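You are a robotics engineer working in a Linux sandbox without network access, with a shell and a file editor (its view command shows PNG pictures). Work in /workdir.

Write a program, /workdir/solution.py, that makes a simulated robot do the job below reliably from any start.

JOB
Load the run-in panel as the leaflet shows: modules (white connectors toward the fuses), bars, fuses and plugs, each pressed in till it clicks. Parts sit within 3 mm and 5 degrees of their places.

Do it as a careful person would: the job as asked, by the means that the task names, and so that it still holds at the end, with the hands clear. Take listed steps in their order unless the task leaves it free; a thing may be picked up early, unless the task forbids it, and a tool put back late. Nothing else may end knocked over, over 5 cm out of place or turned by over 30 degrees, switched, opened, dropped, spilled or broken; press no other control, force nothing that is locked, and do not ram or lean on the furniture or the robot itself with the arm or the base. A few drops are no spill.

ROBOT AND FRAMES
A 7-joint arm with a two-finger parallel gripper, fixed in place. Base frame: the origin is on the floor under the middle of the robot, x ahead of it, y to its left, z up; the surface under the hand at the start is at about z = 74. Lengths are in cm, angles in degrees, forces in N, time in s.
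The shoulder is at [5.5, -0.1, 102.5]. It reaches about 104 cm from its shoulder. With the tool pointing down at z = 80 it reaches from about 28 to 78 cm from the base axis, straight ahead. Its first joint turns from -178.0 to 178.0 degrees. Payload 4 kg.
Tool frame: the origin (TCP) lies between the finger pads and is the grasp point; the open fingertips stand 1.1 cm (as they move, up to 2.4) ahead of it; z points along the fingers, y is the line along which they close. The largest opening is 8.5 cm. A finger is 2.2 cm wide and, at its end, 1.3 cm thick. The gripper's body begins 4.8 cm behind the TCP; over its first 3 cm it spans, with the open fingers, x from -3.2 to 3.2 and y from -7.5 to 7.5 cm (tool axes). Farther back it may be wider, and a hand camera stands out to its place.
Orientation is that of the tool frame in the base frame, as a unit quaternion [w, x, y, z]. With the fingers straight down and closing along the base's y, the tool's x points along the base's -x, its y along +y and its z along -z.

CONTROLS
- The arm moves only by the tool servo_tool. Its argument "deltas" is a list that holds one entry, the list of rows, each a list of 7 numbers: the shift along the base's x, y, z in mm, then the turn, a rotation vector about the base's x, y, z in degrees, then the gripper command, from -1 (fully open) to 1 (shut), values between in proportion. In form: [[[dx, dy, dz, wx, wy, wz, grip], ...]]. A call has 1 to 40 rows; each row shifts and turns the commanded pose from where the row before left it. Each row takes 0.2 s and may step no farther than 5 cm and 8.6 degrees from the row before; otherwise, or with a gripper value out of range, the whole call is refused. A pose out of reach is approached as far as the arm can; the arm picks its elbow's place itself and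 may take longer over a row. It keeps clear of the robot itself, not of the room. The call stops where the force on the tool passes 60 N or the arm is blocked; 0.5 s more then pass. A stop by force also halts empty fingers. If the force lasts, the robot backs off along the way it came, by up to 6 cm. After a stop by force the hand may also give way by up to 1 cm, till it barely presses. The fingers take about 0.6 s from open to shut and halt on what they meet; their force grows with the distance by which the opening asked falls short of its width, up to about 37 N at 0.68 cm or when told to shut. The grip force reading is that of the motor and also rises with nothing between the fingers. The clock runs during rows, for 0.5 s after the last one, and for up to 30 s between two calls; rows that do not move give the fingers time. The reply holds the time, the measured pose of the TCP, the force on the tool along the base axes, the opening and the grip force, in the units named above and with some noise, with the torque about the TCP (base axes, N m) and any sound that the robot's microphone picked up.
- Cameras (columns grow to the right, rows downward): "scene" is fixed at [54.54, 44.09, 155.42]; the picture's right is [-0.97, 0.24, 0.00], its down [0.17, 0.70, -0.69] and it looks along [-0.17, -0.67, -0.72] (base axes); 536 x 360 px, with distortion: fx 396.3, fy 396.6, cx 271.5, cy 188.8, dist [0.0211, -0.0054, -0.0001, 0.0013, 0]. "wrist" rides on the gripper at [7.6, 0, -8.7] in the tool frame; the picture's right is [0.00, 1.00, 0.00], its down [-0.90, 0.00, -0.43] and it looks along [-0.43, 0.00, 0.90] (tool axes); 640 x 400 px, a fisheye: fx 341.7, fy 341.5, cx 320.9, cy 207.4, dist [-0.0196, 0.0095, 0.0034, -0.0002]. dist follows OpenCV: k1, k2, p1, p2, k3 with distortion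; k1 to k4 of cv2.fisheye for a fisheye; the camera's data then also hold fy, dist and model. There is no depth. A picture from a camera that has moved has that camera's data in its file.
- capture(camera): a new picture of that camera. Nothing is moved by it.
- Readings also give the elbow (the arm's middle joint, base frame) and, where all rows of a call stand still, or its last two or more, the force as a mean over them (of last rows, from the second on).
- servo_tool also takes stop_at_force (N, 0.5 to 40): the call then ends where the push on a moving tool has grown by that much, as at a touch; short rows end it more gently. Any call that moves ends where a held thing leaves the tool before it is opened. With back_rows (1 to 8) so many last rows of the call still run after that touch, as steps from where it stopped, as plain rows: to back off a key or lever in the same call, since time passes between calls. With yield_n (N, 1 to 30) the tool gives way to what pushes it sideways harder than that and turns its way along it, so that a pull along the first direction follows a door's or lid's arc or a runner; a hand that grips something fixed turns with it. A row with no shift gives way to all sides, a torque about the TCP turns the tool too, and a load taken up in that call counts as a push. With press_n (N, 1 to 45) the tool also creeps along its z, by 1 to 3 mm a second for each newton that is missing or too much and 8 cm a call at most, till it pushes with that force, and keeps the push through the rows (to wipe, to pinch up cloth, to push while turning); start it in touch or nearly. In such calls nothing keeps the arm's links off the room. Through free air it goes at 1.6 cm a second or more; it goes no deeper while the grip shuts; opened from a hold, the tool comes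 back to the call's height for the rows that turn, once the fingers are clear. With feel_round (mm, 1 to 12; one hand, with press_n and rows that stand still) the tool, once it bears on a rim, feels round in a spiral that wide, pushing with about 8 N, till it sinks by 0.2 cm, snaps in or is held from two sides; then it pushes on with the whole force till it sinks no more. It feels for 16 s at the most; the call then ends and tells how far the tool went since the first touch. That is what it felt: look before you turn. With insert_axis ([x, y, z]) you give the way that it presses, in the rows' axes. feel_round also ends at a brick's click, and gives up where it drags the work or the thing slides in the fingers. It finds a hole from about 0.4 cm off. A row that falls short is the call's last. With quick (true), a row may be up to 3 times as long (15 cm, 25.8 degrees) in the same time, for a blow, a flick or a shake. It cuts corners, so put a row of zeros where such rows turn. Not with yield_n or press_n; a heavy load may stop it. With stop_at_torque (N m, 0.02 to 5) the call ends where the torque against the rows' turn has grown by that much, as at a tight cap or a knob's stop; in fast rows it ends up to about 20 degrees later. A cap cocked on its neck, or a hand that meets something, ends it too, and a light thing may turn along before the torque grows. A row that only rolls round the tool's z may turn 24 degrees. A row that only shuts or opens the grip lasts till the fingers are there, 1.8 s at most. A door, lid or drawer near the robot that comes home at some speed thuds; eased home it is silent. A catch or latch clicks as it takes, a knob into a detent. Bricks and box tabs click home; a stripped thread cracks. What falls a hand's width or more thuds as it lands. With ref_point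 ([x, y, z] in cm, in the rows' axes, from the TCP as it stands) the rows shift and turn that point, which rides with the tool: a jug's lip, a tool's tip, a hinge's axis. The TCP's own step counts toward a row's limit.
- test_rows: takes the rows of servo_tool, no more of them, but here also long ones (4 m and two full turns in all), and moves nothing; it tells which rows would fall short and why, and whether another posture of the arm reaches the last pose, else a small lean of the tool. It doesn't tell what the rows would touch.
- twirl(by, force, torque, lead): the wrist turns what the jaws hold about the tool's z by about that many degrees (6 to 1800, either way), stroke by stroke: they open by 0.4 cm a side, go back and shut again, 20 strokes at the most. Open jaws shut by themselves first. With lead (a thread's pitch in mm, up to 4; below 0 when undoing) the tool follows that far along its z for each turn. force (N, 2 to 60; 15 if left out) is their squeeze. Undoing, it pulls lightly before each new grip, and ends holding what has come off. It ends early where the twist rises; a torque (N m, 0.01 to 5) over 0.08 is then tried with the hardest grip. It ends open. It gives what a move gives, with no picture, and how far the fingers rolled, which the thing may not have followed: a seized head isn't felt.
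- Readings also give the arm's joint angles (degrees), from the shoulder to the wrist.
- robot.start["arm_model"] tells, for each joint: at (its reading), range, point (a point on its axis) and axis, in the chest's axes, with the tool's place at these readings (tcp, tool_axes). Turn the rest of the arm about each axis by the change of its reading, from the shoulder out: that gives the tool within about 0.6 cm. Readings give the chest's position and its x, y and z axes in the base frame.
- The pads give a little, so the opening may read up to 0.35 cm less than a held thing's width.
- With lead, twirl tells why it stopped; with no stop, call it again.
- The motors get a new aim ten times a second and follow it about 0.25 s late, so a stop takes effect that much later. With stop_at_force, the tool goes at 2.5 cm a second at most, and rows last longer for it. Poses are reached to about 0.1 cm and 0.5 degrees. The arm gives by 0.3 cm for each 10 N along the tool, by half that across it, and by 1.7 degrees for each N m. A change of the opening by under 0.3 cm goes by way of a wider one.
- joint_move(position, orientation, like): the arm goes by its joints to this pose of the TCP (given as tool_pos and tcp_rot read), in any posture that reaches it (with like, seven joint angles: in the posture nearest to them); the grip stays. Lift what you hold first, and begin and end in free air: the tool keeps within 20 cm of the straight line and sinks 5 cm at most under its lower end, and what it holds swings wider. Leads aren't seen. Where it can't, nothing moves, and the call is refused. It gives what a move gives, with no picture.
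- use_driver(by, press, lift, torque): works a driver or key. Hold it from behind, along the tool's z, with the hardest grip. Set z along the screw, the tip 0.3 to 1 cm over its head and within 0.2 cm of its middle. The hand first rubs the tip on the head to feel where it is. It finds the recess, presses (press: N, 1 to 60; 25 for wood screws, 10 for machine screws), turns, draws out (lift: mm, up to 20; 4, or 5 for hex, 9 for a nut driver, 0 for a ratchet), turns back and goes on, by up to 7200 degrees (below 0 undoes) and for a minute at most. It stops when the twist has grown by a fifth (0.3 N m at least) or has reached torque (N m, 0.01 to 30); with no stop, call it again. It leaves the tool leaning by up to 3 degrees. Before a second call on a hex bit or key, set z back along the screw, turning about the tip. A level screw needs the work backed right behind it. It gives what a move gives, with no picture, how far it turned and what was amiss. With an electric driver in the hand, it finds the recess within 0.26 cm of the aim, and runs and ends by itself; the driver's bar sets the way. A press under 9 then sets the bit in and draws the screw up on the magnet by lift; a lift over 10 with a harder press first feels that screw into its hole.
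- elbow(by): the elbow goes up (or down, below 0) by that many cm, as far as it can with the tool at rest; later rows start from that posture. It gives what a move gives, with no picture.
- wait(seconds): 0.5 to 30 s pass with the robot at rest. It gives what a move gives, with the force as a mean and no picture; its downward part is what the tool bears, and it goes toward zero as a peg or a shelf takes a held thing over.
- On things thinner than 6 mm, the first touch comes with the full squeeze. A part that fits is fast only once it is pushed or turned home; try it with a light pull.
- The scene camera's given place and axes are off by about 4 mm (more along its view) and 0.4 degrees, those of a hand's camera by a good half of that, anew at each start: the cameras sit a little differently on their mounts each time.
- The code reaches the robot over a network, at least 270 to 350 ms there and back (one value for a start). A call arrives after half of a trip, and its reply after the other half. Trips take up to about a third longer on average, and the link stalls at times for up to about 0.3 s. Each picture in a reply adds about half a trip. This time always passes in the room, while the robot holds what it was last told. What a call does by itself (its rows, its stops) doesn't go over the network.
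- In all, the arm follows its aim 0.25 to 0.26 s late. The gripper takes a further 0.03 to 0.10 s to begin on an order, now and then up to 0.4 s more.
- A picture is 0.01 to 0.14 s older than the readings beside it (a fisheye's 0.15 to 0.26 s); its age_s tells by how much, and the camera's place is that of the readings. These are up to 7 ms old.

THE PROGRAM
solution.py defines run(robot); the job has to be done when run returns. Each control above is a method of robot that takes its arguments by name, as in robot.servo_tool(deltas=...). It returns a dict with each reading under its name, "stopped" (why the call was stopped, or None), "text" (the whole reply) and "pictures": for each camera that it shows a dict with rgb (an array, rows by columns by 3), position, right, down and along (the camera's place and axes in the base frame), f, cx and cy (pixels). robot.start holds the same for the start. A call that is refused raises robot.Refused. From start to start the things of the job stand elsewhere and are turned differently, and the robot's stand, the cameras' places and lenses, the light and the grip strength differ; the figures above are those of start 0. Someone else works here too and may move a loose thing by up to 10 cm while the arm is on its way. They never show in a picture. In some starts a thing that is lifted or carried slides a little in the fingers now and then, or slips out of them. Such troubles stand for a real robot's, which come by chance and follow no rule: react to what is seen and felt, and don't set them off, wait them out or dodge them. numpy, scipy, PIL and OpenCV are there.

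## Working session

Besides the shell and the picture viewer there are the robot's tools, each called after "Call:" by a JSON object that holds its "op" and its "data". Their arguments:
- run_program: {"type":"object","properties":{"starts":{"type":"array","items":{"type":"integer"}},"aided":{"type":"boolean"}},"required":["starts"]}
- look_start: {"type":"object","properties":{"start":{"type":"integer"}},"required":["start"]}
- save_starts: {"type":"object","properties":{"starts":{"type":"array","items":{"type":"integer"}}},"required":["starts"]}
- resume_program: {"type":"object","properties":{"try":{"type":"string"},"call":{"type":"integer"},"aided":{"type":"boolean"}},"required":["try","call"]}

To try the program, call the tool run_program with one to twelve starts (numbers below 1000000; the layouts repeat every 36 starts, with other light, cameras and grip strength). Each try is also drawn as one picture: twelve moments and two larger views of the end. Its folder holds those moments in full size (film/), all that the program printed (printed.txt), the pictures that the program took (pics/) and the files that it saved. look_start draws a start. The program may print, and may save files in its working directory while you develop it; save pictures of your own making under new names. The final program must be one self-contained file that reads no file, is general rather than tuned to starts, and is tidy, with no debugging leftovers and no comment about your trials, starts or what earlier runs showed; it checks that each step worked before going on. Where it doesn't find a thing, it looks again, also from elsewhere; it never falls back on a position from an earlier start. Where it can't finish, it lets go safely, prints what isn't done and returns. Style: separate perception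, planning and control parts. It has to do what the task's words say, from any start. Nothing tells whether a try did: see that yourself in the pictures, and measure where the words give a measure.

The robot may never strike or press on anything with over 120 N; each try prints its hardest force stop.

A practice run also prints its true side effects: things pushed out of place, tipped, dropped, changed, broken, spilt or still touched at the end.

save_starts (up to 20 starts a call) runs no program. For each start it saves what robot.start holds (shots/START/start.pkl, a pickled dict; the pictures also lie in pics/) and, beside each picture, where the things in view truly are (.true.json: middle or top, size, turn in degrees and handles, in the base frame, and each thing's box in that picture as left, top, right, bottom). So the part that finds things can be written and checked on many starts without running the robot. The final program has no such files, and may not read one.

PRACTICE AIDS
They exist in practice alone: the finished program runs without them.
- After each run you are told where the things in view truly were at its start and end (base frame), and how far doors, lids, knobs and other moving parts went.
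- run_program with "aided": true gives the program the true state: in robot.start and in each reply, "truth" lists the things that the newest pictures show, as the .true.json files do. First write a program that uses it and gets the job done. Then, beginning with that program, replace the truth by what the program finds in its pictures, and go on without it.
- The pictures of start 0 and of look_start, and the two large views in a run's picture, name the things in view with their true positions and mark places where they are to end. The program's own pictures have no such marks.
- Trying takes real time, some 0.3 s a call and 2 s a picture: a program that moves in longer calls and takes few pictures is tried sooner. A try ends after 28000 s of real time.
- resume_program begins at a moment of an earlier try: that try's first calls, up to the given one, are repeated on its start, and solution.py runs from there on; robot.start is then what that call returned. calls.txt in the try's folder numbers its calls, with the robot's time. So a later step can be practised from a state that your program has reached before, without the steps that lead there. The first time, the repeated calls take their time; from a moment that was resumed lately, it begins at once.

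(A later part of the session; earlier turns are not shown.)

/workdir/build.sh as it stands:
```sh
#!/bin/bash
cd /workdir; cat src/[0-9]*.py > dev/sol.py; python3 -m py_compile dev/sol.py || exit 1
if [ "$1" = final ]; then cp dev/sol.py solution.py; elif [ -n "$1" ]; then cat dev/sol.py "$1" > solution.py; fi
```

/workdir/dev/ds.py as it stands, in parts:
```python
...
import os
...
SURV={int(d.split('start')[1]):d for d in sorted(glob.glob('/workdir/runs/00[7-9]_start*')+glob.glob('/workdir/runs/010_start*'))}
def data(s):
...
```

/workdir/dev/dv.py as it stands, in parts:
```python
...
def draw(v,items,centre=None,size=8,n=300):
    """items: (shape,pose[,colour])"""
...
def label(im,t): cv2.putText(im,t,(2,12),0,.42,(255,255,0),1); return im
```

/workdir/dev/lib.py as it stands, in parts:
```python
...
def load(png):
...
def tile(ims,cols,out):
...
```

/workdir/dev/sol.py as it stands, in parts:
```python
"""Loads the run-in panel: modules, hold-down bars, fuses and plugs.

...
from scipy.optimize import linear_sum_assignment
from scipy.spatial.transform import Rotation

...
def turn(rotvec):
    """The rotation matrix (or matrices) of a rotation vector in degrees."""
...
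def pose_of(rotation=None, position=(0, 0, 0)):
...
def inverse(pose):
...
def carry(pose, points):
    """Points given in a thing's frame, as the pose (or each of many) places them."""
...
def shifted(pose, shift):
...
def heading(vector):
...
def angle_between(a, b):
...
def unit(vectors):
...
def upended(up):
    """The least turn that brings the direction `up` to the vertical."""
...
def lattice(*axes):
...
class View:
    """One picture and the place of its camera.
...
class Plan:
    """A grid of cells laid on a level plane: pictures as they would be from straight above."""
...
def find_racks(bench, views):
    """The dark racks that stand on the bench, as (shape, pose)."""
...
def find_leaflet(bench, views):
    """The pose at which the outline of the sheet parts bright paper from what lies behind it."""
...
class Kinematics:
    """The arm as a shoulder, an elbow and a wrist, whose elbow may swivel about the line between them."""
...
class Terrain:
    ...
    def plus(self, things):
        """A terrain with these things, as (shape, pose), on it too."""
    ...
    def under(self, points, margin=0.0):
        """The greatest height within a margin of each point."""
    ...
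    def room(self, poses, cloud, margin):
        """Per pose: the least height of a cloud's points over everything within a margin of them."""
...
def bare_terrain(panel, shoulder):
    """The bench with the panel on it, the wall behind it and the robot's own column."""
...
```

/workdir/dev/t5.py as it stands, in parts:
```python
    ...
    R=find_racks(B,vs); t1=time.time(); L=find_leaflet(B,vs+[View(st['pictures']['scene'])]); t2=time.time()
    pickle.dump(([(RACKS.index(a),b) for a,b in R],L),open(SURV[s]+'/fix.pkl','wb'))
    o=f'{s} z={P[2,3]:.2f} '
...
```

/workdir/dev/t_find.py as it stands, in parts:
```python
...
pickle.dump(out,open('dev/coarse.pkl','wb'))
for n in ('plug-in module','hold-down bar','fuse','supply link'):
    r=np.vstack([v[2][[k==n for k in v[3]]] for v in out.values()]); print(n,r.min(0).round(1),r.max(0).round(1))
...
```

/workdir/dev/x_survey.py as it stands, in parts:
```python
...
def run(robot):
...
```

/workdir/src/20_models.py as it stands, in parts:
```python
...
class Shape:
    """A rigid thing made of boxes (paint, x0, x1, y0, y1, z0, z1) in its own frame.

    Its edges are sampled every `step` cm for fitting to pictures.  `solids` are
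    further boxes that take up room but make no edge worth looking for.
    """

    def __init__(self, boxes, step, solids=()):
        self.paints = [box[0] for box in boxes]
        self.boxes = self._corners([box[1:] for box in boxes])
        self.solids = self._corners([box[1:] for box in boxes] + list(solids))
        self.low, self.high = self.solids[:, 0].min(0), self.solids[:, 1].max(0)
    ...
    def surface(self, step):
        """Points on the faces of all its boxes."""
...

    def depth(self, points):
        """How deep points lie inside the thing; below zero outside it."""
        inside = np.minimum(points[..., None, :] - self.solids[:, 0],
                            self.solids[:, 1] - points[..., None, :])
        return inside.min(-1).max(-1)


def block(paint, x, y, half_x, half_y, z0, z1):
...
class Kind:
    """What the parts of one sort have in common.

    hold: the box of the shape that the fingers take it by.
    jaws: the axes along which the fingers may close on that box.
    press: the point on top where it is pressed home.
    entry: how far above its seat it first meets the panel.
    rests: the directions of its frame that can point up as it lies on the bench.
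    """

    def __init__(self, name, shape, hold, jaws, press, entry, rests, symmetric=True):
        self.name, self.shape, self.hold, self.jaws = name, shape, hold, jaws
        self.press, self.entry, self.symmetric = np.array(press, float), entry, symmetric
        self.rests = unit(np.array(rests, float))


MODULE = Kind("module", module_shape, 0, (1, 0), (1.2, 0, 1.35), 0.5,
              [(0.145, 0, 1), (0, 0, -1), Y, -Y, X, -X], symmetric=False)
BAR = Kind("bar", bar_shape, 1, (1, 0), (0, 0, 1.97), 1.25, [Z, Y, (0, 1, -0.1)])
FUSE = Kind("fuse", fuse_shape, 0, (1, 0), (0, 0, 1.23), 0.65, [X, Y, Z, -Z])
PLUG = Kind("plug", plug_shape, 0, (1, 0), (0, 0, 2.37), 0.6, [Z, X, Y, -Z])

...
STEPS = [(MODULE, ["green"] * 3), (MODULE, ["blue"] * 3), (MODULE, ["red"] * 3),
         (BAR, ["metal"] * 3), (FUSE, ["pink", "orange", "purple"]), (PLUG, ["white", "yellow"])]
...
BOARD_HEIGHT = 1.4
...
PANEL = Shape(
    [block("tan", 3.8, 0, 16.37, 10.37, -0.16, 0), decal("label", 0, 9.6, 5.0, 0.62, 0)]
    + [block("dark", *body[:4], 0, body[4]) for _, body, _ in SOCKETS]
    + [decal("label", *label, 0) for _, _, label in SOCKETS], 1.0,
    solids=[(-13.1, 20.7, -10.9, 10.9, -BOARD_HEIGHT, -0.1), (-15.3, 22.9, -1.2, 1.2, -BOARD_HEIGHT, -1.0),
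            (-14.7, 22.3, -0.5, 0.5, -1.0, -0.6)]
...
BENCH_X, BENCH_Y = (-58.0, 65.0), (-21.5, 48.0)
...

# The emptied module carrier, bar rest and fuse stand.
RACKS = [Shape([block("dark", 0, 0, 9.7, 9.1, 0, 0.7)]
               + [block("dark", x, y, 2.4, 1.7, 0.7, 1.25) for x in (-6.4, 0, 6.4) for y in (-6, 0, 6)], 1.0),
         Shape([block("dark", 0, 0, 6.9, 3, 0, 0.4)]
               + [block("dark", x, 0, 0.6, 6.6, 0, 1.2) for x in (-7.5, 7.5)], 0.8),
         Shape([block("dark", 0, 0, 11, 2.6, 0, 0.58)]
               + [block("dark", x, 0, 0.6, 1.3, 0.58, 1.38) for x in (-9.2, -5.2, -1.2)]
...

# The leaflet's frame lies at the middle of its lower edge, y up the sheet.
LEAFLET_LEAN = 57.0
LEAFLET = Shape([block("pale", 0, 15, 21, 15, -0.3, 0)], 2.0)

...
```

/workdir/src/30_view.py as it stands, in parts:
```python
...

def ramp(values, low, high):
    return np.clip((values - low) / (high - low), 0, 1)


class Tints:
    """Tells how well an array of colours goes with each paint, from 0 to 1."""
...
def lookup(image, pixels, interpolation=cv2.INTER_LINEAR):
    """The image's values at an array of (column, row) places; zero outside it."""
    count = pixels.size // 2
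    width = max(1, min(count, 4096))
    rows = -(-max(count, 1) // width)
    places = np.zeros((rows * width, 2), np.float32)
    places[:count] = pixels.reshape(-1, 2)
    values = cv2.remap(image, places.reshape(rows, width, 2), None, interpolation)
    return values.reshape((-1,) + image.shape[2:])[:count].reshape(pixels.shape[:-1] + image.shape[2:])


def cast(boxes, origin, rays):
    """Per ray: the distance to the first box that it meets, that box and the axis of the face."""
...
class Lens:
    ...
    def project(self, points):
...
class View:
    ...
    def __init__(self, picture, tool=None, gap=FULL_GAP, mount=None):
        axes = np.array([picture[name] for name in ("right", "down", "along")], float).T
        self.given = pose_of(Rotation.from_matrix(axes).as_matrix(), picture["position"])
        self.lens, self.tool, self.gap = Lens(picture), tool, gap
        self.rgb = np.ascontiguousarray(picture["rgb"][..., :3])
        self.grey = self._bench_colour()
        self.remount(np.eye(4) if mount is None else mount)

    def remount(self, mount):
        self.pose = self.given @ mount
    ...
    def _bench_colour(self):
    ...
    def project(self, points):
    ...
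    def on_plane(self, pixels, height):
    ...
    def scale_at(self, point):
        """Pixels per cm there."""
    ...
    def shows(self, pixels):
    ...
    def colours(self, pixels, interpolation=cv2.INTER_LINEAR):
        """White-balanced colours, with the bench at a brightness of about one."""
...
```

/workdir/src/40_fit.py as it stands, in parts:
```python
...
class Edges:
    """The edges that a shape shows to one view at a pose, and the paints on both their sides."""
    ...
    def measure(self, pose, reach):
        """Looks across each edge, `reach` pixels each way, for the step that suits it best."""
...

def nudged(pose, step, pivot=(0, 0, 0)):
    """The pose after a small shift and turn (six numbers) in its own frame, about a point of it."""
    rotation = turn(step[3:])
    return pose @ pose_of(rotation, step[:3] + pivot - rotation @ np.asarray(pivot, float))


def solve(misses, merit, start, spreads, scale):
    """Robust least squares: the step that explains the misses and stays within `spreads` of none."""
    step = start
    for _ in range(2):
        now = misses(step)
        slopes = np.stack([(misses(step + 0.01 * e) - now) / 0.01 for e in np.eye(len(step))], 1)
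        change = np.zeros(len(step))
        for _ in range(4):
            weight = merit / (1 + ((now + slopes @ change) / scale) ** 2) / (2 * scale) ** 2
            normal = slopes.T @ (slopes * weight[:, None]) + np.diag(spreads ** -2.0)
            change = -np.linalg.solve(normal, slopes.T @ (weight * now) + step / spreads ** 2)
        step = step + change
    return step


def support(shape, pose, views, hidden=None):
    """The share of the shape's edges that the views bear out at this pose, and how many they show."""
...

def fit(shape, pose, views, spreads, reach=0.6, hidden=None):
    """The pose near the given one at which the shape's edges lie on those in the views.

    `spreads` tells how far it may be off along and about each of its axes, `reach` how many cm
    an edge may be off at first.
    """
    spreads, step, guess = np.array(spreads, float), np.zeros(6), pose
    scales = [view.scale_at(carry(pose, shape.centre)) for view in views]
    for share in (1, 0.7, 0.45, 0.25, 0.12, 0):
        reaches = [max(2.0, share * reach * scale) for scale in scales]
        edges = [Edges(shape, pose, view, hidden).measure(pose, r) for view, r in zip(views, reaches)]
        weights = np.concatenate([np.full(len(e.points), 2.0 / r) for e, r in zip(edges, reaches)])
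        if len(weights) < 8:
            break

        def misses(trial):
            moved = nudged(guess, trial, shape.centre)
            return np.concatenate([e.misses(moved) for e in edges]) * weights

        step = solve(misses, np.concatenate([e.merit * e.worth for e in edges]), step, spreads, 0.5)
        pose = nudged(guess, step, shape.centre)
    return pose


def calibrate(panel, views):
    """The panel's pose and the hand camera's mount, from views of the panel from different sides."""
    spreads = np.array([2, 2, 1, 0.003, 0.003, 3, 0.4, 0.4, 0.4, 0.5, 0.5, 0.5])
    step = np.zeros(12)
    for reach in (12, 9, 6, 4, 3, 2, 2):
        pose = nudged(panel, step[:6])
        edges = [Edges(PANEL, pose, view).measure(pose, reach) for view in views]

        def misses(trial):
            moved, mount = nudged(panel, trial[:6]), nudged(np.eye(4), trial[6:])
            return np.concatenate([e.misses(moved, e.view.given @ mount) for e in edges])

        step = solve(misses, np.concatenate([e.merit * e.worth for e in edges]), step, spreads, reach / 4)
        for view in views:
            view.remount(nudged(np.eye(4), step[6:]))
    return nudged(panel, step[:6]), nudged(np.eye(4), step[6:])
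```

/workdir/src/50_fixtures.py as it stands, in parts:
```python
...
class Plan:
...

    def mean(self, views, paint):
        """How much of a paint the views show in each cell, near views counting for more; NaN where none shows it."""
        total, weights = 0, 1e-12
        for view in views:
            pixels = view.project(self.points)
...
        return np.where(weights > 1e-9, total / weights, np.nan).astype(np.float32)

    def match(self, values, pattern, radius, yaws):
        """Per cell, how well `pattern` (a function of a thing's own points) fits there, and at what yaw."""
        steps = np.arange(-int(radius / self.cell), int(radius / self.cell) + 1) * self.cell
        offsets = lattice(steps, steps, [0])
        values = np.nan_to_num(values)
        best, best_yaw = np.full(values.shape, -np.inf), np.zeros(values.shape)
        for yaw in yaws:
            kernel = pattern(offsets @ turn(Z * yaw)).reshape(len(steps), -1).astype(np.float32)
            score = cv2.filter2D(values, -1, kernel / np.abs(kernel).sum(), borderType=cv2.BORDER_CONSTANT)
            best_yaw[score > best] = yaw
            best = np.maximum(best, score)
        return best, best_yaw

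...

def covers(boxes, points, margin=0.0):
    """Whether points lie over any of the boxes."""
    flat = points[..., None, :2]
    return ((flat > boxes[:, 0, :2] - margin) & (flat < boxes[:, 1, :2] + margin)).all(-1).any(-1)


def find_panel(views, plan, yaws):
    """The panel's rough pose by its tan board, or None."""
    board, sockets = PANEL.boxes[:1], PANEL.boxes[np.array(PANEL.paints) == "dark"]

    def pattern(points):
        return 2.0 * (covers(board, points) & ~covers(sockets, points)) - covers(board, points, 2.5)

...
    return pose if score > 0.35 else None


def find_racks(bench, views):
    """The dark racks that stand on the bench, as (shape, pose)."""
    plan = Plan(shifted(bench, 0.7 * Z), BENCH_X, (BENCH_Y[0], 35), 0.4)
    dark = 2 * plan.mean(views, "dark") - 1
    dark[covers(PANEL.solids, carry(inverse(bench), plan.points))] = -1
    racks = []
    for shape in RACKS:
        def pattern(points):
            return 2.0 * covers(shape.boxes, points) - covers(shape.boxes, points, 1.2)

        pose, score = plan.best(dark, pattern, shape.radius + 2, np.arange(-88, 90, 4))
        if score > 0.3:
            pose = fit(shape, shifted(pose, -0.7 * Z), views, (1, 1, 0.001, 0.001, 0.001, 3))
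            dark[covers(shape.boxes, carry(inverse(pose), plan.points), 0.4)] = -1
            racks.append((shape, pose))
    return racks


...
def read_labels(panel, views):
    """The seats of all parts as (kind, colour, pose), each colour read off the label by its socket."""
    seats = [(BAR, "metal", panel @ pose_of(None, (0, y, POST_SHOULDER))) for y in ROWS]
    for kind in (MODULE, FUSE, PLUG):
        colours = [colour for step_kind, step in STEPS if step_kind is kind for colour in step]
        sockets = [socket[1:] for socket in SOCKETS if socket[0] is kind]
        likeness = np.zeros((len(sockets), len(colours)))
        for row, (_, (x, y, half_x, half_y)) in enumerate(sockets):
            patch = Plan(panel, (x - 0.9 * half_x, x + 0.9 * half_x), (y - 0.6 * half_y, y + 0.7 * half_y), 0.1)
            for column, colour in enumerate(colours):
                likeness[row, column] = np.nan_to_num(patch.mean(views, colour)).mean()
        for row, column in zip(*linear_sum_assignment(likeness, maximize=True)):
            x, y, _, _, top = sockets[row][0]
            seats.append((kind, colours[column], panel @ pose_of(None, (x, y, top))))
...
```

```bash
cd /workdir
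python3 - <<'E'
p='/workdir/src/50_fixtures.py'; s=open(p).read()
a=s.index('    def match('); b=s.index('def covers(')
s=s[:a]+'''    def peaks(self, scores, apart, least):
        """The cells with the highest scores, in order, each some way from those before it."""
        scores = np.nan_to_num(scores, nan=-1)
        while scores.max() > least:
            cell = np.unravel_index(scores.argmax(), scores.shape)
            yield cell
            scores[np.linalg.norm((self.points - self.points[cell])[..., :2], axis=2) < apart] = -1

    def matches(self, values, pattern, radius, yaws, least):
        """Poses at which `pattern`, a function of a thing's own points, fits the values; the best first."""
        steps = np.arange(-int(radius / self.cell), int(radius / self.cell) + 1) * self.cell
        offsets = lattice(steps, steps, [0])
        values = np.nan_to_num(values)
        best, best_yaw = np.full(values.shape, -1.0), np.zeros(values.shape)
        for yaw in yaws:
            kernel = pattern(offsets @ turn(Z * yaw)).reshape(len(steps), -1).astype(np.float32)
            score = cv2.filter2D(values, -1, kernel / np.abs(kernel).sum(), borderType=cv2.BORDER_CONSTANT)
            best_yaw[score > best] = yaw
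            best = np.maximum(best, score)
        for cell in self.peaks(best, 2.5, least):
            yield pose_of(self.frame[:3, :3] @ turn(Z * best_yaw[cell]), self.points[cell])


'''+s[b:]
s=s.replace('''    pose, score = plan.best(2 * plan.mean(views, "tan") - 1, pattern, 27, yaws)
    return pose if score > 0.35 else None
''','''    return next(plan.matches(2 * plan.mean(views, "tan") - 1, pattern, 27, yaws, 0.35), None)
''')
a=s.index('        pose, score = plan.best(dark'); b=s.index('    return racks')
s=s[:a]+'''        near = None
        for pose in itertools.islice(plan.matches(dark, pattern, shape.radius + 2, np.arange(-88, 90, 4), 0.15), 4):
            near = sharpest(views, pose[:3, 3], 3)
            pose = fit(shape, shifted(pose, -0.7 * Z), near, (1, 1, 0.001, 0.001, 0.001, 3), 1.0)
            if support(shape, pose, near)[0] > 0.33:
                dark[covers(shape.boxes, carry(inverse(pose), plan.points), 0.4)] = -1
                racks.append((shape, pose))
                break
'''.replace("        near = None\n","")+s[b:]
s=s.replace('''    def mean(self, views, paint):
        """How much of a paint the views show in each cell, near views counting for more; NaN where none shows it."""
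        total, weights = 0, 1e-12
        for view in views:
            pixels = view.project(self.points)
            weight = view.shows(pixels) * (30 / np.linalg.norm(self.points - view.eye, axis=2)) ** 4
            total, weights = total + weight * Tints(view.colours(pixels))(paint), weights + weight
        return np.where(weights > 1e-9, total / weights, np.nan).astype(np.float32)
''','''    def mean(self, views, paint, hidden=None):
        """How much of a paint the views show in each cell, near views counting for more; NaN where none shows it."""
        total, weights = np.zeros((2,) + self.points.shape[:2], np.float32)
        for view in views:
            distance = np.linalg.norm(self.points - view.eye, axis=2)
            cells = np.nonzero(distance < 2.2 * (view.eye[2] - self.points[..., 2]))
            pixels = view.project(self.points[cells])
            weight = view.shows(pixels) * (30 / distance[cells]) ** 4
            if hidden is not None:
                weight *= ~hidden(view, self.points[cells])
            total[cells] += weight * view.evidence(paint, pixels)
            weights[cells] += weight
        return total / np.where(weights > 0, weights, np.nan)
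''')
s=s.replace('2 * plan.mean(views, "tan") - 1','plan.mean(views, "tan")').replace('2 * plan.mean(views, "dark") - 1','plan.mean(views, "dark")')
s=s.replace('''"""How much of a paint the views show in each cell, near views counting for more; NaN where none shows it."""''','''"""The views' evidence for a paint in each cell, near views counting for more; NaN where none shows it."""''')
s=s.replace("np.nan_to_num(patch.mean(views, colour)).mean()","np.nan_to_num(patch.mean(views, colour), nan=-1).mean()")
s=s.replace('''def covers(''','''def sharpest(views, point, count):
    """The few views that show a point best."""
    ring = point + 1.5 * turn(Z * np.arange(0, 360, 60)[:, None])[:, 0]
    merits = np.array([view.shows(view.project(ring)).mean() ** 2 * view.scale_at(point) for view in views])
    return [views[i] for i in np.argsort(-merits)[:count] if merits[i] > 0.3 * merits.max()]


def covers(''')
open(p,'w').write(s)
p='/workdir/src/20_models.py'; s=open(p).read()
a=s.index('         Shape([block("dark", 0, 0, 6.9'); b=s.index('         Shape([block("dark", 0, 0, 11'); c=s.index("]\n\n# The leaflet's frame")
s=s[:a]+s[b:c]+",\n"+s[a:b].rstrip().rstrip(',')+s[c:]
s=s.replace("module carrier, bar rest and fuse stand","module carrier, fuse stand and bar rest")
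s=s.replace('''    def depth(self, points):''','''    def patches(self, step):
        """Its outer faces cut into small patches: their middles, their normals times their areas, their paints."""
        middles, normals, paints = [], [], []
        for (box, paint), axis, side in itertools.product(zip(self.boxes, self.paints), range(3), range(2)):
            size = box[1] - box[0]
            counts = np.where(np.arange(3) == axis, 1, np.ceil(size / step)).astype(int)
            axes = [low + span * (np.arange(count) + 0.5) / count for low, span, count in zip(box[0], size, counts)]
            axes[axis] = box[side, axis:axis + 1]
            points, normal = lattice(*axes), np.eye(3)[axis] * (2 * side - 1)
            area = size.prod() / size[axis] / len(points)
            points = points[(self.depth(points + 0.002 * normal) < 0) & (area > 0.004)]
            middles.append(points)
            normals.append(np.tile(normal * area, (len(points), 1)))
            paints += [paint] * len(points)
        return np.vstack(middles), np.vstack(normals), np.array(paints)

    def depth(self, points):''')
open(p,'w').write(s)
p='/workdir/src/30_view.py'; s=open(p).read()
s=s.rstrip()+'''

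    def evidence(self, paint, pixels):
        """From -1 to 1, whether these pixels show a paint; white and metal count where they outshine the bench."""
        tints = Tints(self.colours(pixels))
        if paint not in COLOURLESS:
            return 2 * tints(paint) - 1
        bench = np.maximum(lookup(self.backdrop, (pixels + 0.5) / 8 - 0.5) / self.grey.mean(), 0.8)
        return 2 * ramp(tints.value / bench, 0.98, 1.2) * ramp(tints.saturation, 0.35, 0.2) - 1


'''
s=s.replace('''        self.grey = self._bench_colour()
''','''        self.grey = self._bench_colour()
        small = cv2.resize(self.rgb, None, fx=1 / 8, fy=1 / 8, interpolation=cv2.INTER_AREA)
        self.backdrop = cv2.medianBlur(small.mean(2).astype(np.uint8), 15).astype(np.float32)
''').replace('''

def ramp(''','''COLOURLESS = ("white", "metal")


def ramp(''')
s=s.replace('''    rows = -(-max(count, 1) // width)
''','''    rows = -(-max(count, 1) // width)
''')
open(p,'w').write(s)
E
cat > src/60_parts.py <<'E'
# =============================================================================
# Perception: the loose parts
# =============================================================================

class Part:
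    """A part as last seen.  `pose` is None while it is lost, `seat` is set once it is home."""

    def __init__(self, kind, colour):
        self.kind, self.colour, self.shape = kind, colour, kind.shape(colour)
        self.name = kind.name if kind is BAR else f"{colour} {kind.name}"
        self.pose = self.seat = None

    def centre(self):
        return carry(self.pose, self.shape.centre)


def hider(things):
    """A function that tells which points these things, as (shape, pose), hide from a view."""
    def hidden(view, points):
        covered = np.zeros(len(points), bool)
        distance = np.linalg.norm(points - view.eye, axis=1)
        rays = (points - view.eye) / distance[:, None]
        for shape, pose in things:
            middle = carry(pose, shape.centre) - view.eye
            near = np.nonzero(middle @ middle - (rays @ middle) ** 2 < shape.radius ** 2)[0]
            if len(near):
                first = cast(shape.solids, carry(inverse(pose), view.eye), rays[near] @ pose[:3, :3])[0]
                covered[near] |= first < distance[near] - 0.3
        return covered

    return hidden


class Likeness:
    """Scores poses of a part by how well its painted faces cover that paint in some views."""

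    def __init__(self, part, views, hidden, middle):
        self.colour, self.views = part.colour, []
        self.points, self.normals, paints = part.shape.patches(min(0.55, 0.16 * part.shape.radius))
        self.own = paints == part.colour
        self.total = np.abs(self.normals[self.own]).sum() / 4
        for view in views:
            reach = int((part.shape.radius + 3) * view.scale_at(middle))
            corner = np.round(view.project(middle)) - reach
            pixels = corner + lattice(np.arange(2 * reach), np.arange(2 * reach))[:, ::-1]
            shown = view.shows(pixels)
            shown[shown] = ~hidden(view, view.on_plane(pixels[shown], middle[2]))
            layer = np.float32(view.evidence(part.colour, pixels) * shown).reshape(2 * reach, -1)
            self.views.append((view, corner, cv2.GaussianBlur(layer, (0, 0), 0.8)))

    def __call__(self, poses):
        points, normals = carry(poses, self.points), self.normals @ np.swapaxes(poses[:, :3, :3], 1, 2)
        # Only the upper faces of a colourless part outshine the bench.
        weights = np.where(self.own, unit(normals)[..., 2] > 0.6 if self.colour in COLOURLESS else 1.0, -0.5)
        score = 0
        for view, corner, layer in self.views:
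            facing = np.maximum((normals * unit(view.eye - points)).sum(-1), 0)
            score = score + (facing * weights * lookup(layer, view.project(points) - corner)).sum(1)
        return score / self.total / len(self.views)


def turned(poses, rotations, pivot):
    """Poses turned in the base frame about a point of the thing."""
    point = poses[..., :3, :3] @ pivot + poses[..., :3, 3]
    rotation = rotations @ poses[..., :3, :3]
    return pose_of(rotation, point - rotation @ pivot)


def climb(score, poses, shape, sizes):
    """Moves each pose uphill on a score, in steps of these sizes."""
    moves = np.vstack([np.zeros(6), np.eye(6), -np.eye(6)])
    for size in sizes:
        rotations = turn(moves[:, 3:] * np.degrees(size / shape.radius))
        trials = shifted(turned(poses[:, None], rotations, shape.centre), size * moves[:, :3])
        scores = score(trials.reshape(-1, 4, 4)).reshape(len(poses), -1)
        poses = trials[np.arange(len(poses)), scores.argmax(1)]
    return poses, scores.max(1)


def guesses(part, seed, views, terrain, hidden):
    """A few poses near a seed, in different attitudes, that would explain the part's colour in the views."""
    shape, cloud = part.shape, part.shape.surface(0.5)
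    likeness = Likeness(part, views, hidden, seed[:3, 3])

    def score(poses):
        return likeness(poses) - 0.1 * np.minimum(np.abs(terrain.room(poses, cloud, 0)), 2)

    found = []
    yaws = np.array([0, 180]) if part.kind is BAR else np.arange(0, 360, 20)
    for up in part.kind.rests:
        rotations = seed[:3, :3] @ turn(Z * yaws[:, None]) @ upended(up)
        poses = pose_of(rotations, seed[:3, 3] - rotations @ shape.boxes[0].mean(0))
        poses = shifted(poses, -Z * np.minimum(terrain.room(poses, cloud, 0).max(), 3))
        poses, scores = climb(score, poses, shape, (0.6, 0.4, 0.3))
        best = np.argmax(scores)
        opposite = np.argmax(scores - (angle_between(poses[:, :3, :2].sum(2), poses[best, :3, :2].sum(1)) < 1e-3) * 9
                             - 9 * (np.abs((yaws - yaws[best]) % 360 - 180) > 45))
        found += [poses[best], poses[opposite]]
    poses, scores = climb(score, np.array(found), shape, (0.5, 0.5, 0.4, 0.3, 0.3, 0.2, 0.2, 0.1, 0.1))
    order = np.argsort(-scores)
    return poses[order], scores[order]


def at_rest(part, pose, terrain):
    """The pose made exact where the part lies on level ground in one of its attitudes, else None."""
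    up = pose[2, :3]
    rests = np.vstack([part.kind.rests, part.kind.rests * [-1, -1, 1]] if part.kind.symmetric else [part.kind.rests])
    rest = rests[np.argmax(rests @ up)]
    level = turned(pose, upended(pose[:3, :3] @ rest), part.shape.centre)
    cloud = carry(level, part.shape.surface(0.2))
    ground = terrain.under(cloud)
    sink = (cloud[:, 2] - ground).min()
    lowest = cloud[:, 2] < cloud[:, 2].min() + 0.06
    if angle_between(rest, up) > 9 or abs(sink) > 0.25 or np.mean((cloud[:, 2] - ground)[lowest] < sink + 0.1) < 0.8:
        return None
    return shifted(level, -Z * sink)


def refine(part, pose, views, terrain, hidden, reach=0.5):
    """A pose fitted to the part's edges, and the share of them that the views bear out."""
    shape = part.shape
    pose = fit(shape, pose, views, [0.5] * 3 + [8] * 3, reach, hidden)
    share = support(shape, pose, views, hidden)[0]
    level = at_rest(part, pose, terrain)
    if level is not None:
        level = fit(shape, level, views, (0.5, 0.5, 0.01, 0.2, 0.2, 8), 0.15, hidden, np.eye(3))
        level_share = support(shape, level, views, hidden)[0] + 0.04
        if level_share > share:
            return level, level_share
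    return pose, share


def identify(part, seed, views, terrain, hidden):
    """The best pose of a part near a seed, and how well the views bear it out."""
    poses, scores = guesses(part, seed, views, terrain, hidden)
    best = None, 0
    for pose, score in list(zip(poses, scores))[:6]:
        if score > max(0.03, 0.5 * scores[0]):
            best = max(best, refine(part, pose, views, terrain, hidden), key=lambda fitted: fitted[1])
    return best


def seeds(part, plan, views, hidden, taken):
    """Rough poses where the views show a part's colour, outside the cells that are taken; the best first."""
    values = np.where(taken, -1, plan.mean(views, part.colour, hidden))
    if part.kind is BAR:
        def pattern(points):
            along, across = np.abs(points[:, :2]).T
            return ((along > 2.3) & (along < 11.7)) * (1.0 * (across < 0.6) - 1.0 * ((across > 0.85) & (across < 1.45)))\
                - 1.5 * ((along < 1.9) & (across < 0.5))

        return plan.matches(values, pattern, 12.5, np.arange(0, 180, 3), 0.12)
    blurred = cv2.GaussianBlur(np.nan_to_num(values, nan=-1), (0, 0), 0.35 * part.shape.radius / plan.cell)
    return (pose_of(None, plan.points[cell]) for cell in plan.peaks(blurred, 1.2 * part.shape.radius, -0.85))


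E
python3 - <<'E'
p='/workdir/src/40_fit.py'; s=open(p).read()
a=s.index('def fit('); b=s.index('def calibrate')
s=s[:a]+'''def fit(shape, pose, views, spreads, reach=0.6, hidden=None, axes=None):
    """The pose near the given one at which the shape's edges lie on those in the views.

    `spreads` tells how far it may be off along and about each of the `axes` (its own, if none are
    given), `reach` how many cm an edge may be off at first.
    """
    frame = pose_of(pose[:3, :3] if axes is None else axes, carry(pose, shape.centre))
    relative, step = inverse(frame) @ pose, np.zeros(6)
    for share in (1, 0.7, 0.45, 0.25, 0.12, 0) if reach > 0.25 else (1, 0.5, 0):
        reaches = [max(2.0, share * reach * view.scale_at(frame[:3, 3])) for view in views]
        edges = [Edges(shape, pose, view, hidden).measure(pose, r) for view, r in zip(views, reaches)]
        weights = np.concatenate([np.full(len(e.points), 2.0 / r) for e, r in zip(edges, reaches)])
        if len(weights) < 8:
            break

        def misses(trial):
            moved = nudged(frame, trial) @ relative
            return np.concatenate([e.misses(moved) for e in edges]) * weights

        step = solve(misses, np.concatenate([e.merit * e.worth for e in edges]), step, np.array(spreads, float), 0.5)
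        pose = nudged(frame, step) @ relative
    return pose


'''+s[b:]
a=s.index('def nudged('); b=s.index('def solve')
s=s[:a]+'''def nudged(pose, step):
    """The pose after a small shift and turn (six numbers) in its own frame."""
    return pose @ pose_of(turn(step[3:]), step[:3])


'''+s[b:]
open(p,'w').write(s)
E
./build.sh; python3 dev/t5.py
```

```text
0 z=75.41 [-28.80 1.93 -0.0 s0.53] [37.29 11.00 0.0 s0.66] [37.40 -2.66 4.1 s0.68] L 9.0 28.0 -0.0 2.6 2.3
1 z=75.41 [-28.79 1.95 -0.1 s0.41] [37.30 11.01 -0.2 s0.60] [38.32 -2.05 0.1 s0.55] L 9.5 22.7 -5.0 2.7 2.3
3 z=75.43 [-28.78 1.95 -0.1 s0.52] [37.34 11.02 -0.0 s0.66] [38.34 -2.03 -0.1 s0.58] L 2.5 26.0 -2.5 2.6 2.7
10 z=75.41 [-28.81 1.95 -0.1 s0.51] [37.90 9.78 0.4 s0.62] [39.64 -1.75 -4.5 s0.54] L 4.5 23.2 2.0 true [-0.2  9.9 13. ] 1.0 3.0 2.9
11 z=75.41 [-28.79 1.96 -0.1 s0.43] [37.32 11.03 0.0 s0.62] [38.34 -2.02 -0.0 s0.50] L -5.0 22.7 7.5 3.0 2.6
12 z=75.40 [-28.84 1.96 -0.1 s0.47] [37.29 11.01 -0.0 s0.65] [38.29 -2.04 -0.0 s0.55] L 2.0 26.2 2.5 2.8 2.6
13 z=75.43 [-26.97 1.28 -0.7 s0.54] [37.31 11.03 -0.1 s0.68] [42.96 -4.45 -2.3 s0.53] L 1.0 23.7 -7.0 3.3 2.7
14 z=75.43 [-28.80 1.94 -0.1 s0.54] [37.31 11.03 -0.1 s0.69] [42.82 -4.59 2.8 s0.59] L 6.5 25.0 -4.0 3.2 2.6
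2 z=75.40 [-28.78 1.97 -0.1 s0.54] [39.18 11.86 -3.9 s0.70] [34.18 -2.09 -1.5 s0.65] L -0.5 25.5 -3.0 2.7 2.8
4 z=75.39 [-28.78 1.97 -0.1 s0.52] [37.23 10.11 -2.3 s0.60] [37.74 -2.98 -2.3 s0.63] L 14.0 25.2 7.0 2.9 2.9
5 z=75.51 [-28.63 1.93 -0.0 s0.42] [37.30 11.03 -0.0 s0.65] [38.32 -1.99 -0.0 s0.63] L 13.5 22.2 5.0 2.7 2.7
6 z=75.41 [-28.80 1.93 -0.1 s0.53] [37.31 11.02 -0.0 s0.59] [39.69 -0.78 -0.1 s0.63] L 7.0 20.3 -4.0 2.7 2.8
7 z=75.41 [-28.17 2.46 1.0 s0.46] [36.73 12.02 3.0 s0.66] [38.32 -2.01 -0.0 s0.71] L 10.5 22.0 -2.5 2.8 2.5
8 z=75.47 [-28.80 1.97 -0.1 s0.46] [37.31 11.00 -0.1 s0.63] [40.35 -2.34 -0.4 s0.46] L 6.0 23.2 0.0 2.7 2.5
9 z=75.45 [-28.62 1.99 0.2 s0.45] [35.82 11.75 2.0 s0.60] [42.56 -1.76 -10.3 s0.63] L 9.5 26.5 -4.5 true [ 0.3  9.7 13. ] 0.5 2.6 2.5
```

```bash
cd /workdir; cat > src/65_world.py <<'E'
class World:
    """Where things are, as far as the pictures have shown."""

    SURE, LIKELY = 0.55, 0.36

    def __init__(self, panel, racks, leaflet, shoulder):
        self.panel, self.bench = panel, shifted(panel, -Z * BOARD_HEIGHT)
        self.fixtures = [(PANEL, panel), (LEAFLET, leaflet)] + racks
        self.ground = bare_terrain(panel, shoulder).plus(self.fixtures[1:])
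        self.parts = [Part(kind, colour) for kind, colours in STEPS for colour in colours]

    def placed(self, without=()):
        return [(part.shape, part.pose) for part in self.parts if part.pose is not None and part not in without]

    def terrain(self, without=()):
        return self.ground.plus(self.placed(without))

    def hider(self, without=()):
        return hider(self.fixtures + self.placed(without))

    def _taken(self, points, colour):
        """Which points lie on something known to have this colour, or where no part can be."""
        taken = points[..., 2] > self.bench[2, 3] + 8
        local = carry(inverse(self.panel), points)
        taken |= covers(PANEL.boxes[np.array(PANEL.paints) == "label"], local, 0.3)
        for part in self.parts:
            if part.pose is not None and (part.colour == colour or colour in COLOURLESS):
                cloud = carry(part.pose, part.shape.surface(0.5))
                near = np.linalg.norm((points - part.centre())[..., :2], axis=-1) < part.shape.radius + 1
                taken[near] |= cKDTree(cloud[:, :2]).query(points[near][:, :2])[0] < 0.5
        return taken

    def _is_known(self, part, pose):
        """Whether a part at this pose would take up the room of another one."""
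        cloud = carry(pose, part.shape.surface(0.5))
        return any(np.mean(shape.depth(carry(inverse(other), cloud)) > -0.05) > 0.15
                   for shape, other in self.placed([part]))

    def search(self, views, centre=None, reach=0):
        """Looks for all lost parts in the views, on the whole bench or within reach of a point."""
        xs, ys = BENCH_X, (BENCH_Y[0], 40)
        if centre is not None:
            x, y, _ = carry(inverse(self.bench), centre)
            xs, ys = (x - reach, x + reach), (y - reach, y + reach)
        for colour in ("metal", "green", "blue", "red", "yellow", "pink", "orange", "purple", "white"):
            lost = [part for part in self.parts if part.colour == colour and part.pose is None]
            if lost:
                self._search_colour(lost, views, Plan(self.bench, xs, ys, 0.25))

    def _search_colour(self, lost, views, plan):
        model = lost[0]
        plan.points[..., 2] = self.ground.under(plan.points) + model.kind.lying
        hidden, doubtful = self.hider(), []
        found = seeds(model, plan, views, hider(self.fixtures[1:2]), self._taken(plan.points, model.colour))
        for seed in itertools.islice(found, len(lost) + 6):
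            if not lost:
                return
            if not self._taken(seed[None, :3, 3], model.colour)[0]:
                pose, share = identify(model, seed, sharpest(views, seed[:3, 3], 3), self.ground, hidden)
                if share > self.SURE and not self._is_known(lost[-1], pose):
                    lost.pop().pose = pose
                elif share > self.LIKELY:
                    doubtful.append((share, pose))
        for _, pose in sorted(doubtful, key=lambda fitted: -fitted[0]):
            if lost and not self._is_known(lost[-1], pose):
                lost.pop().pose = pose


E
python3 - <<'E'
p='/workdir/src/20_models.py'; s=open(p).read()
s=s.replace('''    rests: the directions''','''    lying: about how high its colour shows as it lies on the bench.
    rests: the directions''').replace("entry, rests, symmetric=True):","entry, lying, rests, symmetric=True):").replace("self.rests = unit(np.array(rests, float))","self.lying, self.rests = lying, unit(np.array(rests, float))")
s=s.replace("(1.2, 0, 1.35), 0.5,","(1.2, 0, 1.35), 0.5, 1.0,").replace("1.25, [Z, Y, (0, 1, -0.1)]","1.25, 0.8, [Z, Y]").replace("0.65, [X, Y, Z, -Z]","0.65, 0.45, [X, Y, Z, -Z]").replace("0.6, [Z, X, Y, -Z]","0.6, 2.2, [Z, X, Y, -Z]")
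open(p,'w').write(s)
p='/workdir/src/10_geometry.py'; s=open(p).read()
s=s.replace("from scipy.spatial.transform","from scipy.spatial import cKDTree\nfrom scipy.spatial.transform")
open(p,'w').write(s)
p='/workdir/src/60_parts.py'; s=open(p).read()
s=s.replace('''        opposite = np.argmax(scores - (angle_between(poses[:, :3, :2].sum(2), poses[best, :3, :2].sum(1)) < 1e-3) * 9
                             - 9 * (np.abs((yaws - yaws[best]) % 360 - 180) > 45))
''','''        opposite = np.argmax(scores - 9 * (np.abs((yaws - yaws[best]) % 360 - 180) > 45))
''')
open(p,'w').write(s)
E
./build.sh; cat >> dev/ds.py <<'E'
NAME={'plug-in module':'module','hold-down bar':'bar','fuse':'fuse','supply link':'plug','loopback plug':'plug'}
def world(s,parts=True):
    st,P,vs,tr=data(s); f=SURV[s]+'/fix.pkl'
    if not os.path.exists(f):
        B=shifted(P,-Z*1.4); pickle.dump(([(RACKS.index(a),b) for a,b in find_racks(B,vs)],find_leaflet(B,vs+[View(st['pictures']['scene'])])),open(f,'wb'))
    R,L=pickle.load(open(f,'rb')); K=Kinematics(st)
    W=World(P,[(RACKS[i],p) for i,p in R],L,K.shoulder)
    if parts:
        for p,q in zip(W.parts,pickle.load(open(SURV[s]+'/parts.pkl','rb'))): p.pose=q
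    return st,W,vs,tr
def compare(p,tr):
    c=p.centre(); ts=[t for t in tr if NAME.get(t['name'])==p.kind.name]
    t=min(ts,key=lambda t:np.linalg.norm(t['centre']-c)); d=c-t['centre']; tilt=angle_between(p.pose[:3,2],Z)
    m=360 if p.kind is MODULE else 180
    dy=(heading(p.pose[:3,0])-t['yaw']+m/2)%m-m/2 if t['tilt']<50 else (heading(p.pose[:3,1])-90-t['yaw']+90)%180-90
    return d,dy,tilt-t['tilt'],t
E
cat > dev/t7.py <<'E'
from ds import *
import sol
ims=[]; sh=[]
orig=sol.identify
def spy(part,seed,views,terrain,hidden):
    r=orig(part,seed,views,terrain,hidden); log.append((part.colour,r[0],r[1],seed)); return r
sol.identify=spy
for s in map(int,sys.argv[2:]):
    st,W,vs,tr=world(s,False); log=[]; t=time.time(); W.search(vs); o=f'{s} {time.time()-t:.0f}s '
    pickle.dump([p.pose for p in W.parts],open(SURV[s]+'/parts.pkl','wb'))
    for p in W.parts:
        if p.pose is None: o+=f'\n   LOST {p.name} '+str([round(l[2],2) for l in log if l[0]==p.colour]); continue
        d,dy,dt,T=compare(p,tr); share=[l[2] for l in log if l[1] is p.pose][0]; sh.append((p.kind.name,share))
        if np.abs(d).max()>.25 or abs(dy)>5 or abs(dt)>6 or share<.55:
            o+=f'\n   {p.name} d={d.round(2)} yaw {dy:.0f} tilt {dt:+.0f} (true {T["tilt"]}) share {share:.2f}'
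            ims+=[label(draw(v,[(p.shape,p.pose)],size=2*p.shape.radius+2,n=190),f'{s} {p.name}') for v in sharpest(vs,p.centre(),2)]
    o+='\n   rejected '+' '.join(f'{l[0]}:{l[2]:.2f}' for l in log if not any(l[1] is p.pose for p in W.parts))
    print(o,flush=True)
for k in ('module','bar','fuse','plug'): print(k,np.percentile([x for n,x in sh if n==k],[0,10,50,100]).round(2))
if ims: tile(ims[:50],10,sys.argv[1])
E
export OMP_NUM_THREADS=1; (python3 dev/t7.py v/a.png 0 1 2 > /tmp/a.txt 2>&1 &  python3 dev/t7.py v/b.png 3 4 5 > /tmp/b.txt 2>&1; wait); cat /tmp/a.txt /tmp/b.txt
```

```text
0 103s 
   green module d=[0.14 0.3  0.01] yaw 1 tilt +0 (true 8) share 0.49
   green module d=[ 0.06 -0.04  0.01] yaw -0 tilt +0 (true 8) share 0.53
   red module d=[ 0.11 -0.06  0.02] yaw -0 tilt +0 (true 8) share 0.55
   white plug d=[24.32 74.05  0.13] yaw -47 tilt +22 (true 0) share 0.39
   rejected green:0.42 red:0.54 red:0.25 red:0.49 red:0.18 red:0.39 red:0.00 white:0.18 white:0.26 white:0.28 white:0.16 white:0.13 white:0.33
1 145s 
   green module d=[-0.01  0.17  0.  ] yaw -2 tilt +0 (true 8) share 0.38
   green module d=[-0.01  0.06  0.2 ] yaw -0 tilt -1 (true 8) share 0.39
   green module d=[-0.24 -0.08 -0.1 ] yaw -0 tilt +11 (true 13) share 0.42
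   blue module d=[-0.15  0.    0.01] yaw -0 tilt +0 (true 8) share 0.50
   blue module d=[ 0.05  0.11 -0.06] yaw 0 tilt +4 (true 16) share 0.55
   blue module d=[0.02 0.17 0.01] yaw -1 tilt +0 (true 8) share 0.55
   red module d=[ 0.04 -0.02  0.  ] yaw -0 tilt +5 (true 23) share 0.50
   red module d=[-0.    0.08  0.01] yaw 1 tilt +0 (true 8) share 0.51
   red module d=[-0.08  0.03  0.17] yaw 1 tilt +0 (true 8) share 0.53
   pink fuse d=[ 0.21 -0.5  -0.05] yaw 1 tilt +0 (true 90) share 0.50
   orange fuse d=[-0.02  0.04 -0.05] yaw 5 tilt -0 (true 90) share 0.59
   purple fuse d=[-0.01  0.09 -0.04] yaw 21 tilt +0 (true 90) share 0.64
   LOST white plug [np.float64(0.15), np.float64(0.22), np.float64(0.23), np.float64(0.29), np.float64(0.24), np.float64(0.12), np.float64(0.14)]
   rejected green:0.22 blue:0.24 blue:0.18 blue:0.19 blue:0.23 blue:0.23 red:0.26 red:0.20 red:0.11 red:0.31 red:0.27 pink:0.19 pink:0.26 pink:0.34 pink:0.30 pink:0.22 pink:0.40 white:0.15 white:0.22 white:0.23 white:0.29 white:0.24 white:0.12 white:0.14
2 86s 
   red module d=[-0.07  0.02  0.07] yaw -1 tilt +3 (true 11) share 0.52
   white plug d=[ 47.62 -12.82   2.6 ] yaw 83 tilt +49 (true 0) share 0.39
   rejected red:0.66 red:0.37 red:0.00 red:0.23 red:0.25 white:0.21 white:0.28 white:0.27 white:0.22 white:0.24 white:0.35
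module [0.38 0.47 0.56 0.75]
bar [0.65 0.68 0.71 0.82]
fuse [0.5  0.57 0.74 0.8 ]
plug [0.39 0.39 0.7  0.77]
3 102s 
   green module d=[0.02 0.04 0.03] yaw 1 tilt +1 (true 8) share 0.47
   LOST white plug [np.float64(0.23), np.float64(0.27), np.float64(0.3), np.float64(0.29), np.float64(0.26), np.float64(0.33), np.float64(0.18)]
   rejected green:0.26 green:0.20 green:0.48 white:0.23 white:0.27 white:0.30 white:0.29 white:0.26 white:0.33 white:0.18
4 121s 
   green module d=[-0.06 -0.1  -0.01] yaw 0 tilt +0 (true 8) share 0.50
   green module d=[-0.02  0.03 -0.01] yaw 0 tilt +0 (true 8) share 0.52
   green module d=[ 0.02  0.07 -0.01] yaw 0 tilt +0 (true 8) share 0.54
   blue module d=[-0.02 -0.05 -0.01] yaw 0 tilt +0 (true 8) share 0.55
   blue module d=[ 0.    0.02 -0.01] yaw 1 tilt +0 (true 8) share 0.55
   LOST red module [np.float64(0.57), np.float64(0.54), np.float64(0.36), np.float64(0.23), np.float64(0.2), 0, np.float64(0.23)]
   red module d=[-0.13 -0.1  -0.01] yaw -1 tilt +0 (true 8) share 0.54
   bar d=[-0.51 -0.4  -0.08] yaw -0 tilt -6 (true 90) share 0.64
   LOST white plug [np.float64(0.29), np.float64(0.1), np.float64(0.17), np.float64(0.2), np.float64(0.23), np.float64(0.21), np.float64(0.15)]
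   rejected metal:0.35 metal:0.43 metal:0.38 metal:0.31 green:0.21 blue:0.53 blue:0.28 blue:0.25 blue:0.20 blue:0.21 red:0.36 red:0.23 red:0.20 red:0.23 white:0.29 white:0.10 white:0.17 white:0.20 white:0.23 white:0.21 white:0.15
5 84s 
   green module d=[-0.02  0.09  0.04] yaw -1 tilt -2 (true 25) share 0.42
   green module d=[0.03 0.07 0.14] yaw -1 tilt +0 (true 8) share 0.51
   LOST white plug [np.float64(0.22), np.float64(0.22), np.float64(0.23), np.float64(0.19), np.float64(0.32), np.float64(0.25), np.float64(0.14)]
   rejected green:0.23 white:0.22 white:0.22 white:0.23 white:0.19 white:0.32 white:0.25 white:0.14
module [0.42 0.51 0.58 0.64]
bar [0.63 0.64 0.7  0.79]
fuse [0.63 0.64 0.71 0.82]
plug [0.71 0.71 0.73 0.74]
```

```bash
cd /workdir; cat > dev/t8.py <<'E'
from ds import *
import cProfile,pstats
st,W,vs,tr=world(2,False)
cProfile.run('W.search(vs)','/tmp/p'); p=pstats.Stats('/tmp/p'); p.strip_dirs().sort_stats('cumtime').print_stats(32)
E
OMP_NUM_THREADS=1 python3 dev/t8.py | grep -v '^$' | cut -c1-120 | tail -34; which gcc cc; python3 -c "import numba" 
```

```text
   List reduced from 261 to 32 due to restriction <32>
   ncalls  tottime  percall  cumtime  percall filename:lineno(function)
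        1    0.000    0.000   90.320   90.320 {built-in method builtins.exec}
        1    0.000    0.000   90.320   90.320 <string>:1(<module>)
        1    0.000    0.000   90.320   90.320 sol.py:940(search)
        9    0.006    0.001   90.254   10.028 sol.py:951(_search_colour)
       28    0.005    0.000   80.830    2.887 sol.py:878(identify)
       28    0.029    0.001   50.921    1.819 sol.py:826(guesses)
      162    0.060    0.000   46.097    0.285 sol.py:815(climb)
      654    0.038    0.000   45.810    0.070 sol.py:831(score)
      654    4.896    0.007   34.773    0.053 sol.py:797(__call__)
      102    0.007    0.000   29.903    0.293 sol.py:864(refine)
      141    0.122    0.001   26.386    0.187 sol.py:577(fit)
    42033   12.661    0.000   23.251    0.001 sol.py:383(project)
     7056    2.467    0.000   20.462    0.003 sol.py:444(project)
    64505    4.969    0.000   13.104    0.000 _linalg.py:2623(norm)
   105028   11.807    0.000   11.807    0.000 {method 'reduce' of 'numpy.ufunc' objects}
      788    0.385    0.000   11.252    0.014 sol.py:1084(room)
     2377    1.132    0.000   10.511    0.004 sol.py:485(__init__)
     2377    1.083    0.000   10.062    0.004 sol.py:512(measure)
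     2561    1.910    0.001    9.154    0.004 sol.py:765(hidden)
      729    0.688    0.001    8.844    0.012 sol.py:555(solve)
    10534    6.363    0.001    8.257    0.001 sol.py:358(cast)
      899    3.480    0.004    8.072    0.009 sol.py:1072(under)
    10206    0.209    0.000    7.612    0.001 sol.py:592(misses)
    27846    0.429    0.000    6.540    0.000 sol.py:543(misses)
    10093    1.935    0.000    6.130    0.001 sol.py:74(unit)
        9    0.003    0.000    6.057    0.673 sol.py:888(seeds)
        9    1.638    0.182    6.034    0.670 sol.py:631(mean)
    79147    5.440    0.000    5.530    0.000 sol.py:45(carry)
     4754    1.745    0.000    4.627    0.001 sol.py:532(_suits)
      899    3.199    0.004    4.587    0.005 sol.py:1050(_cells)
    14420    0.585    0.000    4.469    0.000 sol.py:347(lookup)
       28    0.083    0.003    4.417    0.158 sol.py:783(__init__)which: no gcc in (/usr/local/sbin:/usr/local/bin:/usr/sbin:/usr/bin:/sbin:/bin)
which: no cc in (/usr/local/sbin:/usr/local/bin:/usr/sbin:/usr/bin:/sbin:/bin)
Traceback (most recent call last):
  File "<string>", line 1, in <module>
    import numba
ModuleNotFoundError: No module named 'numba'
```

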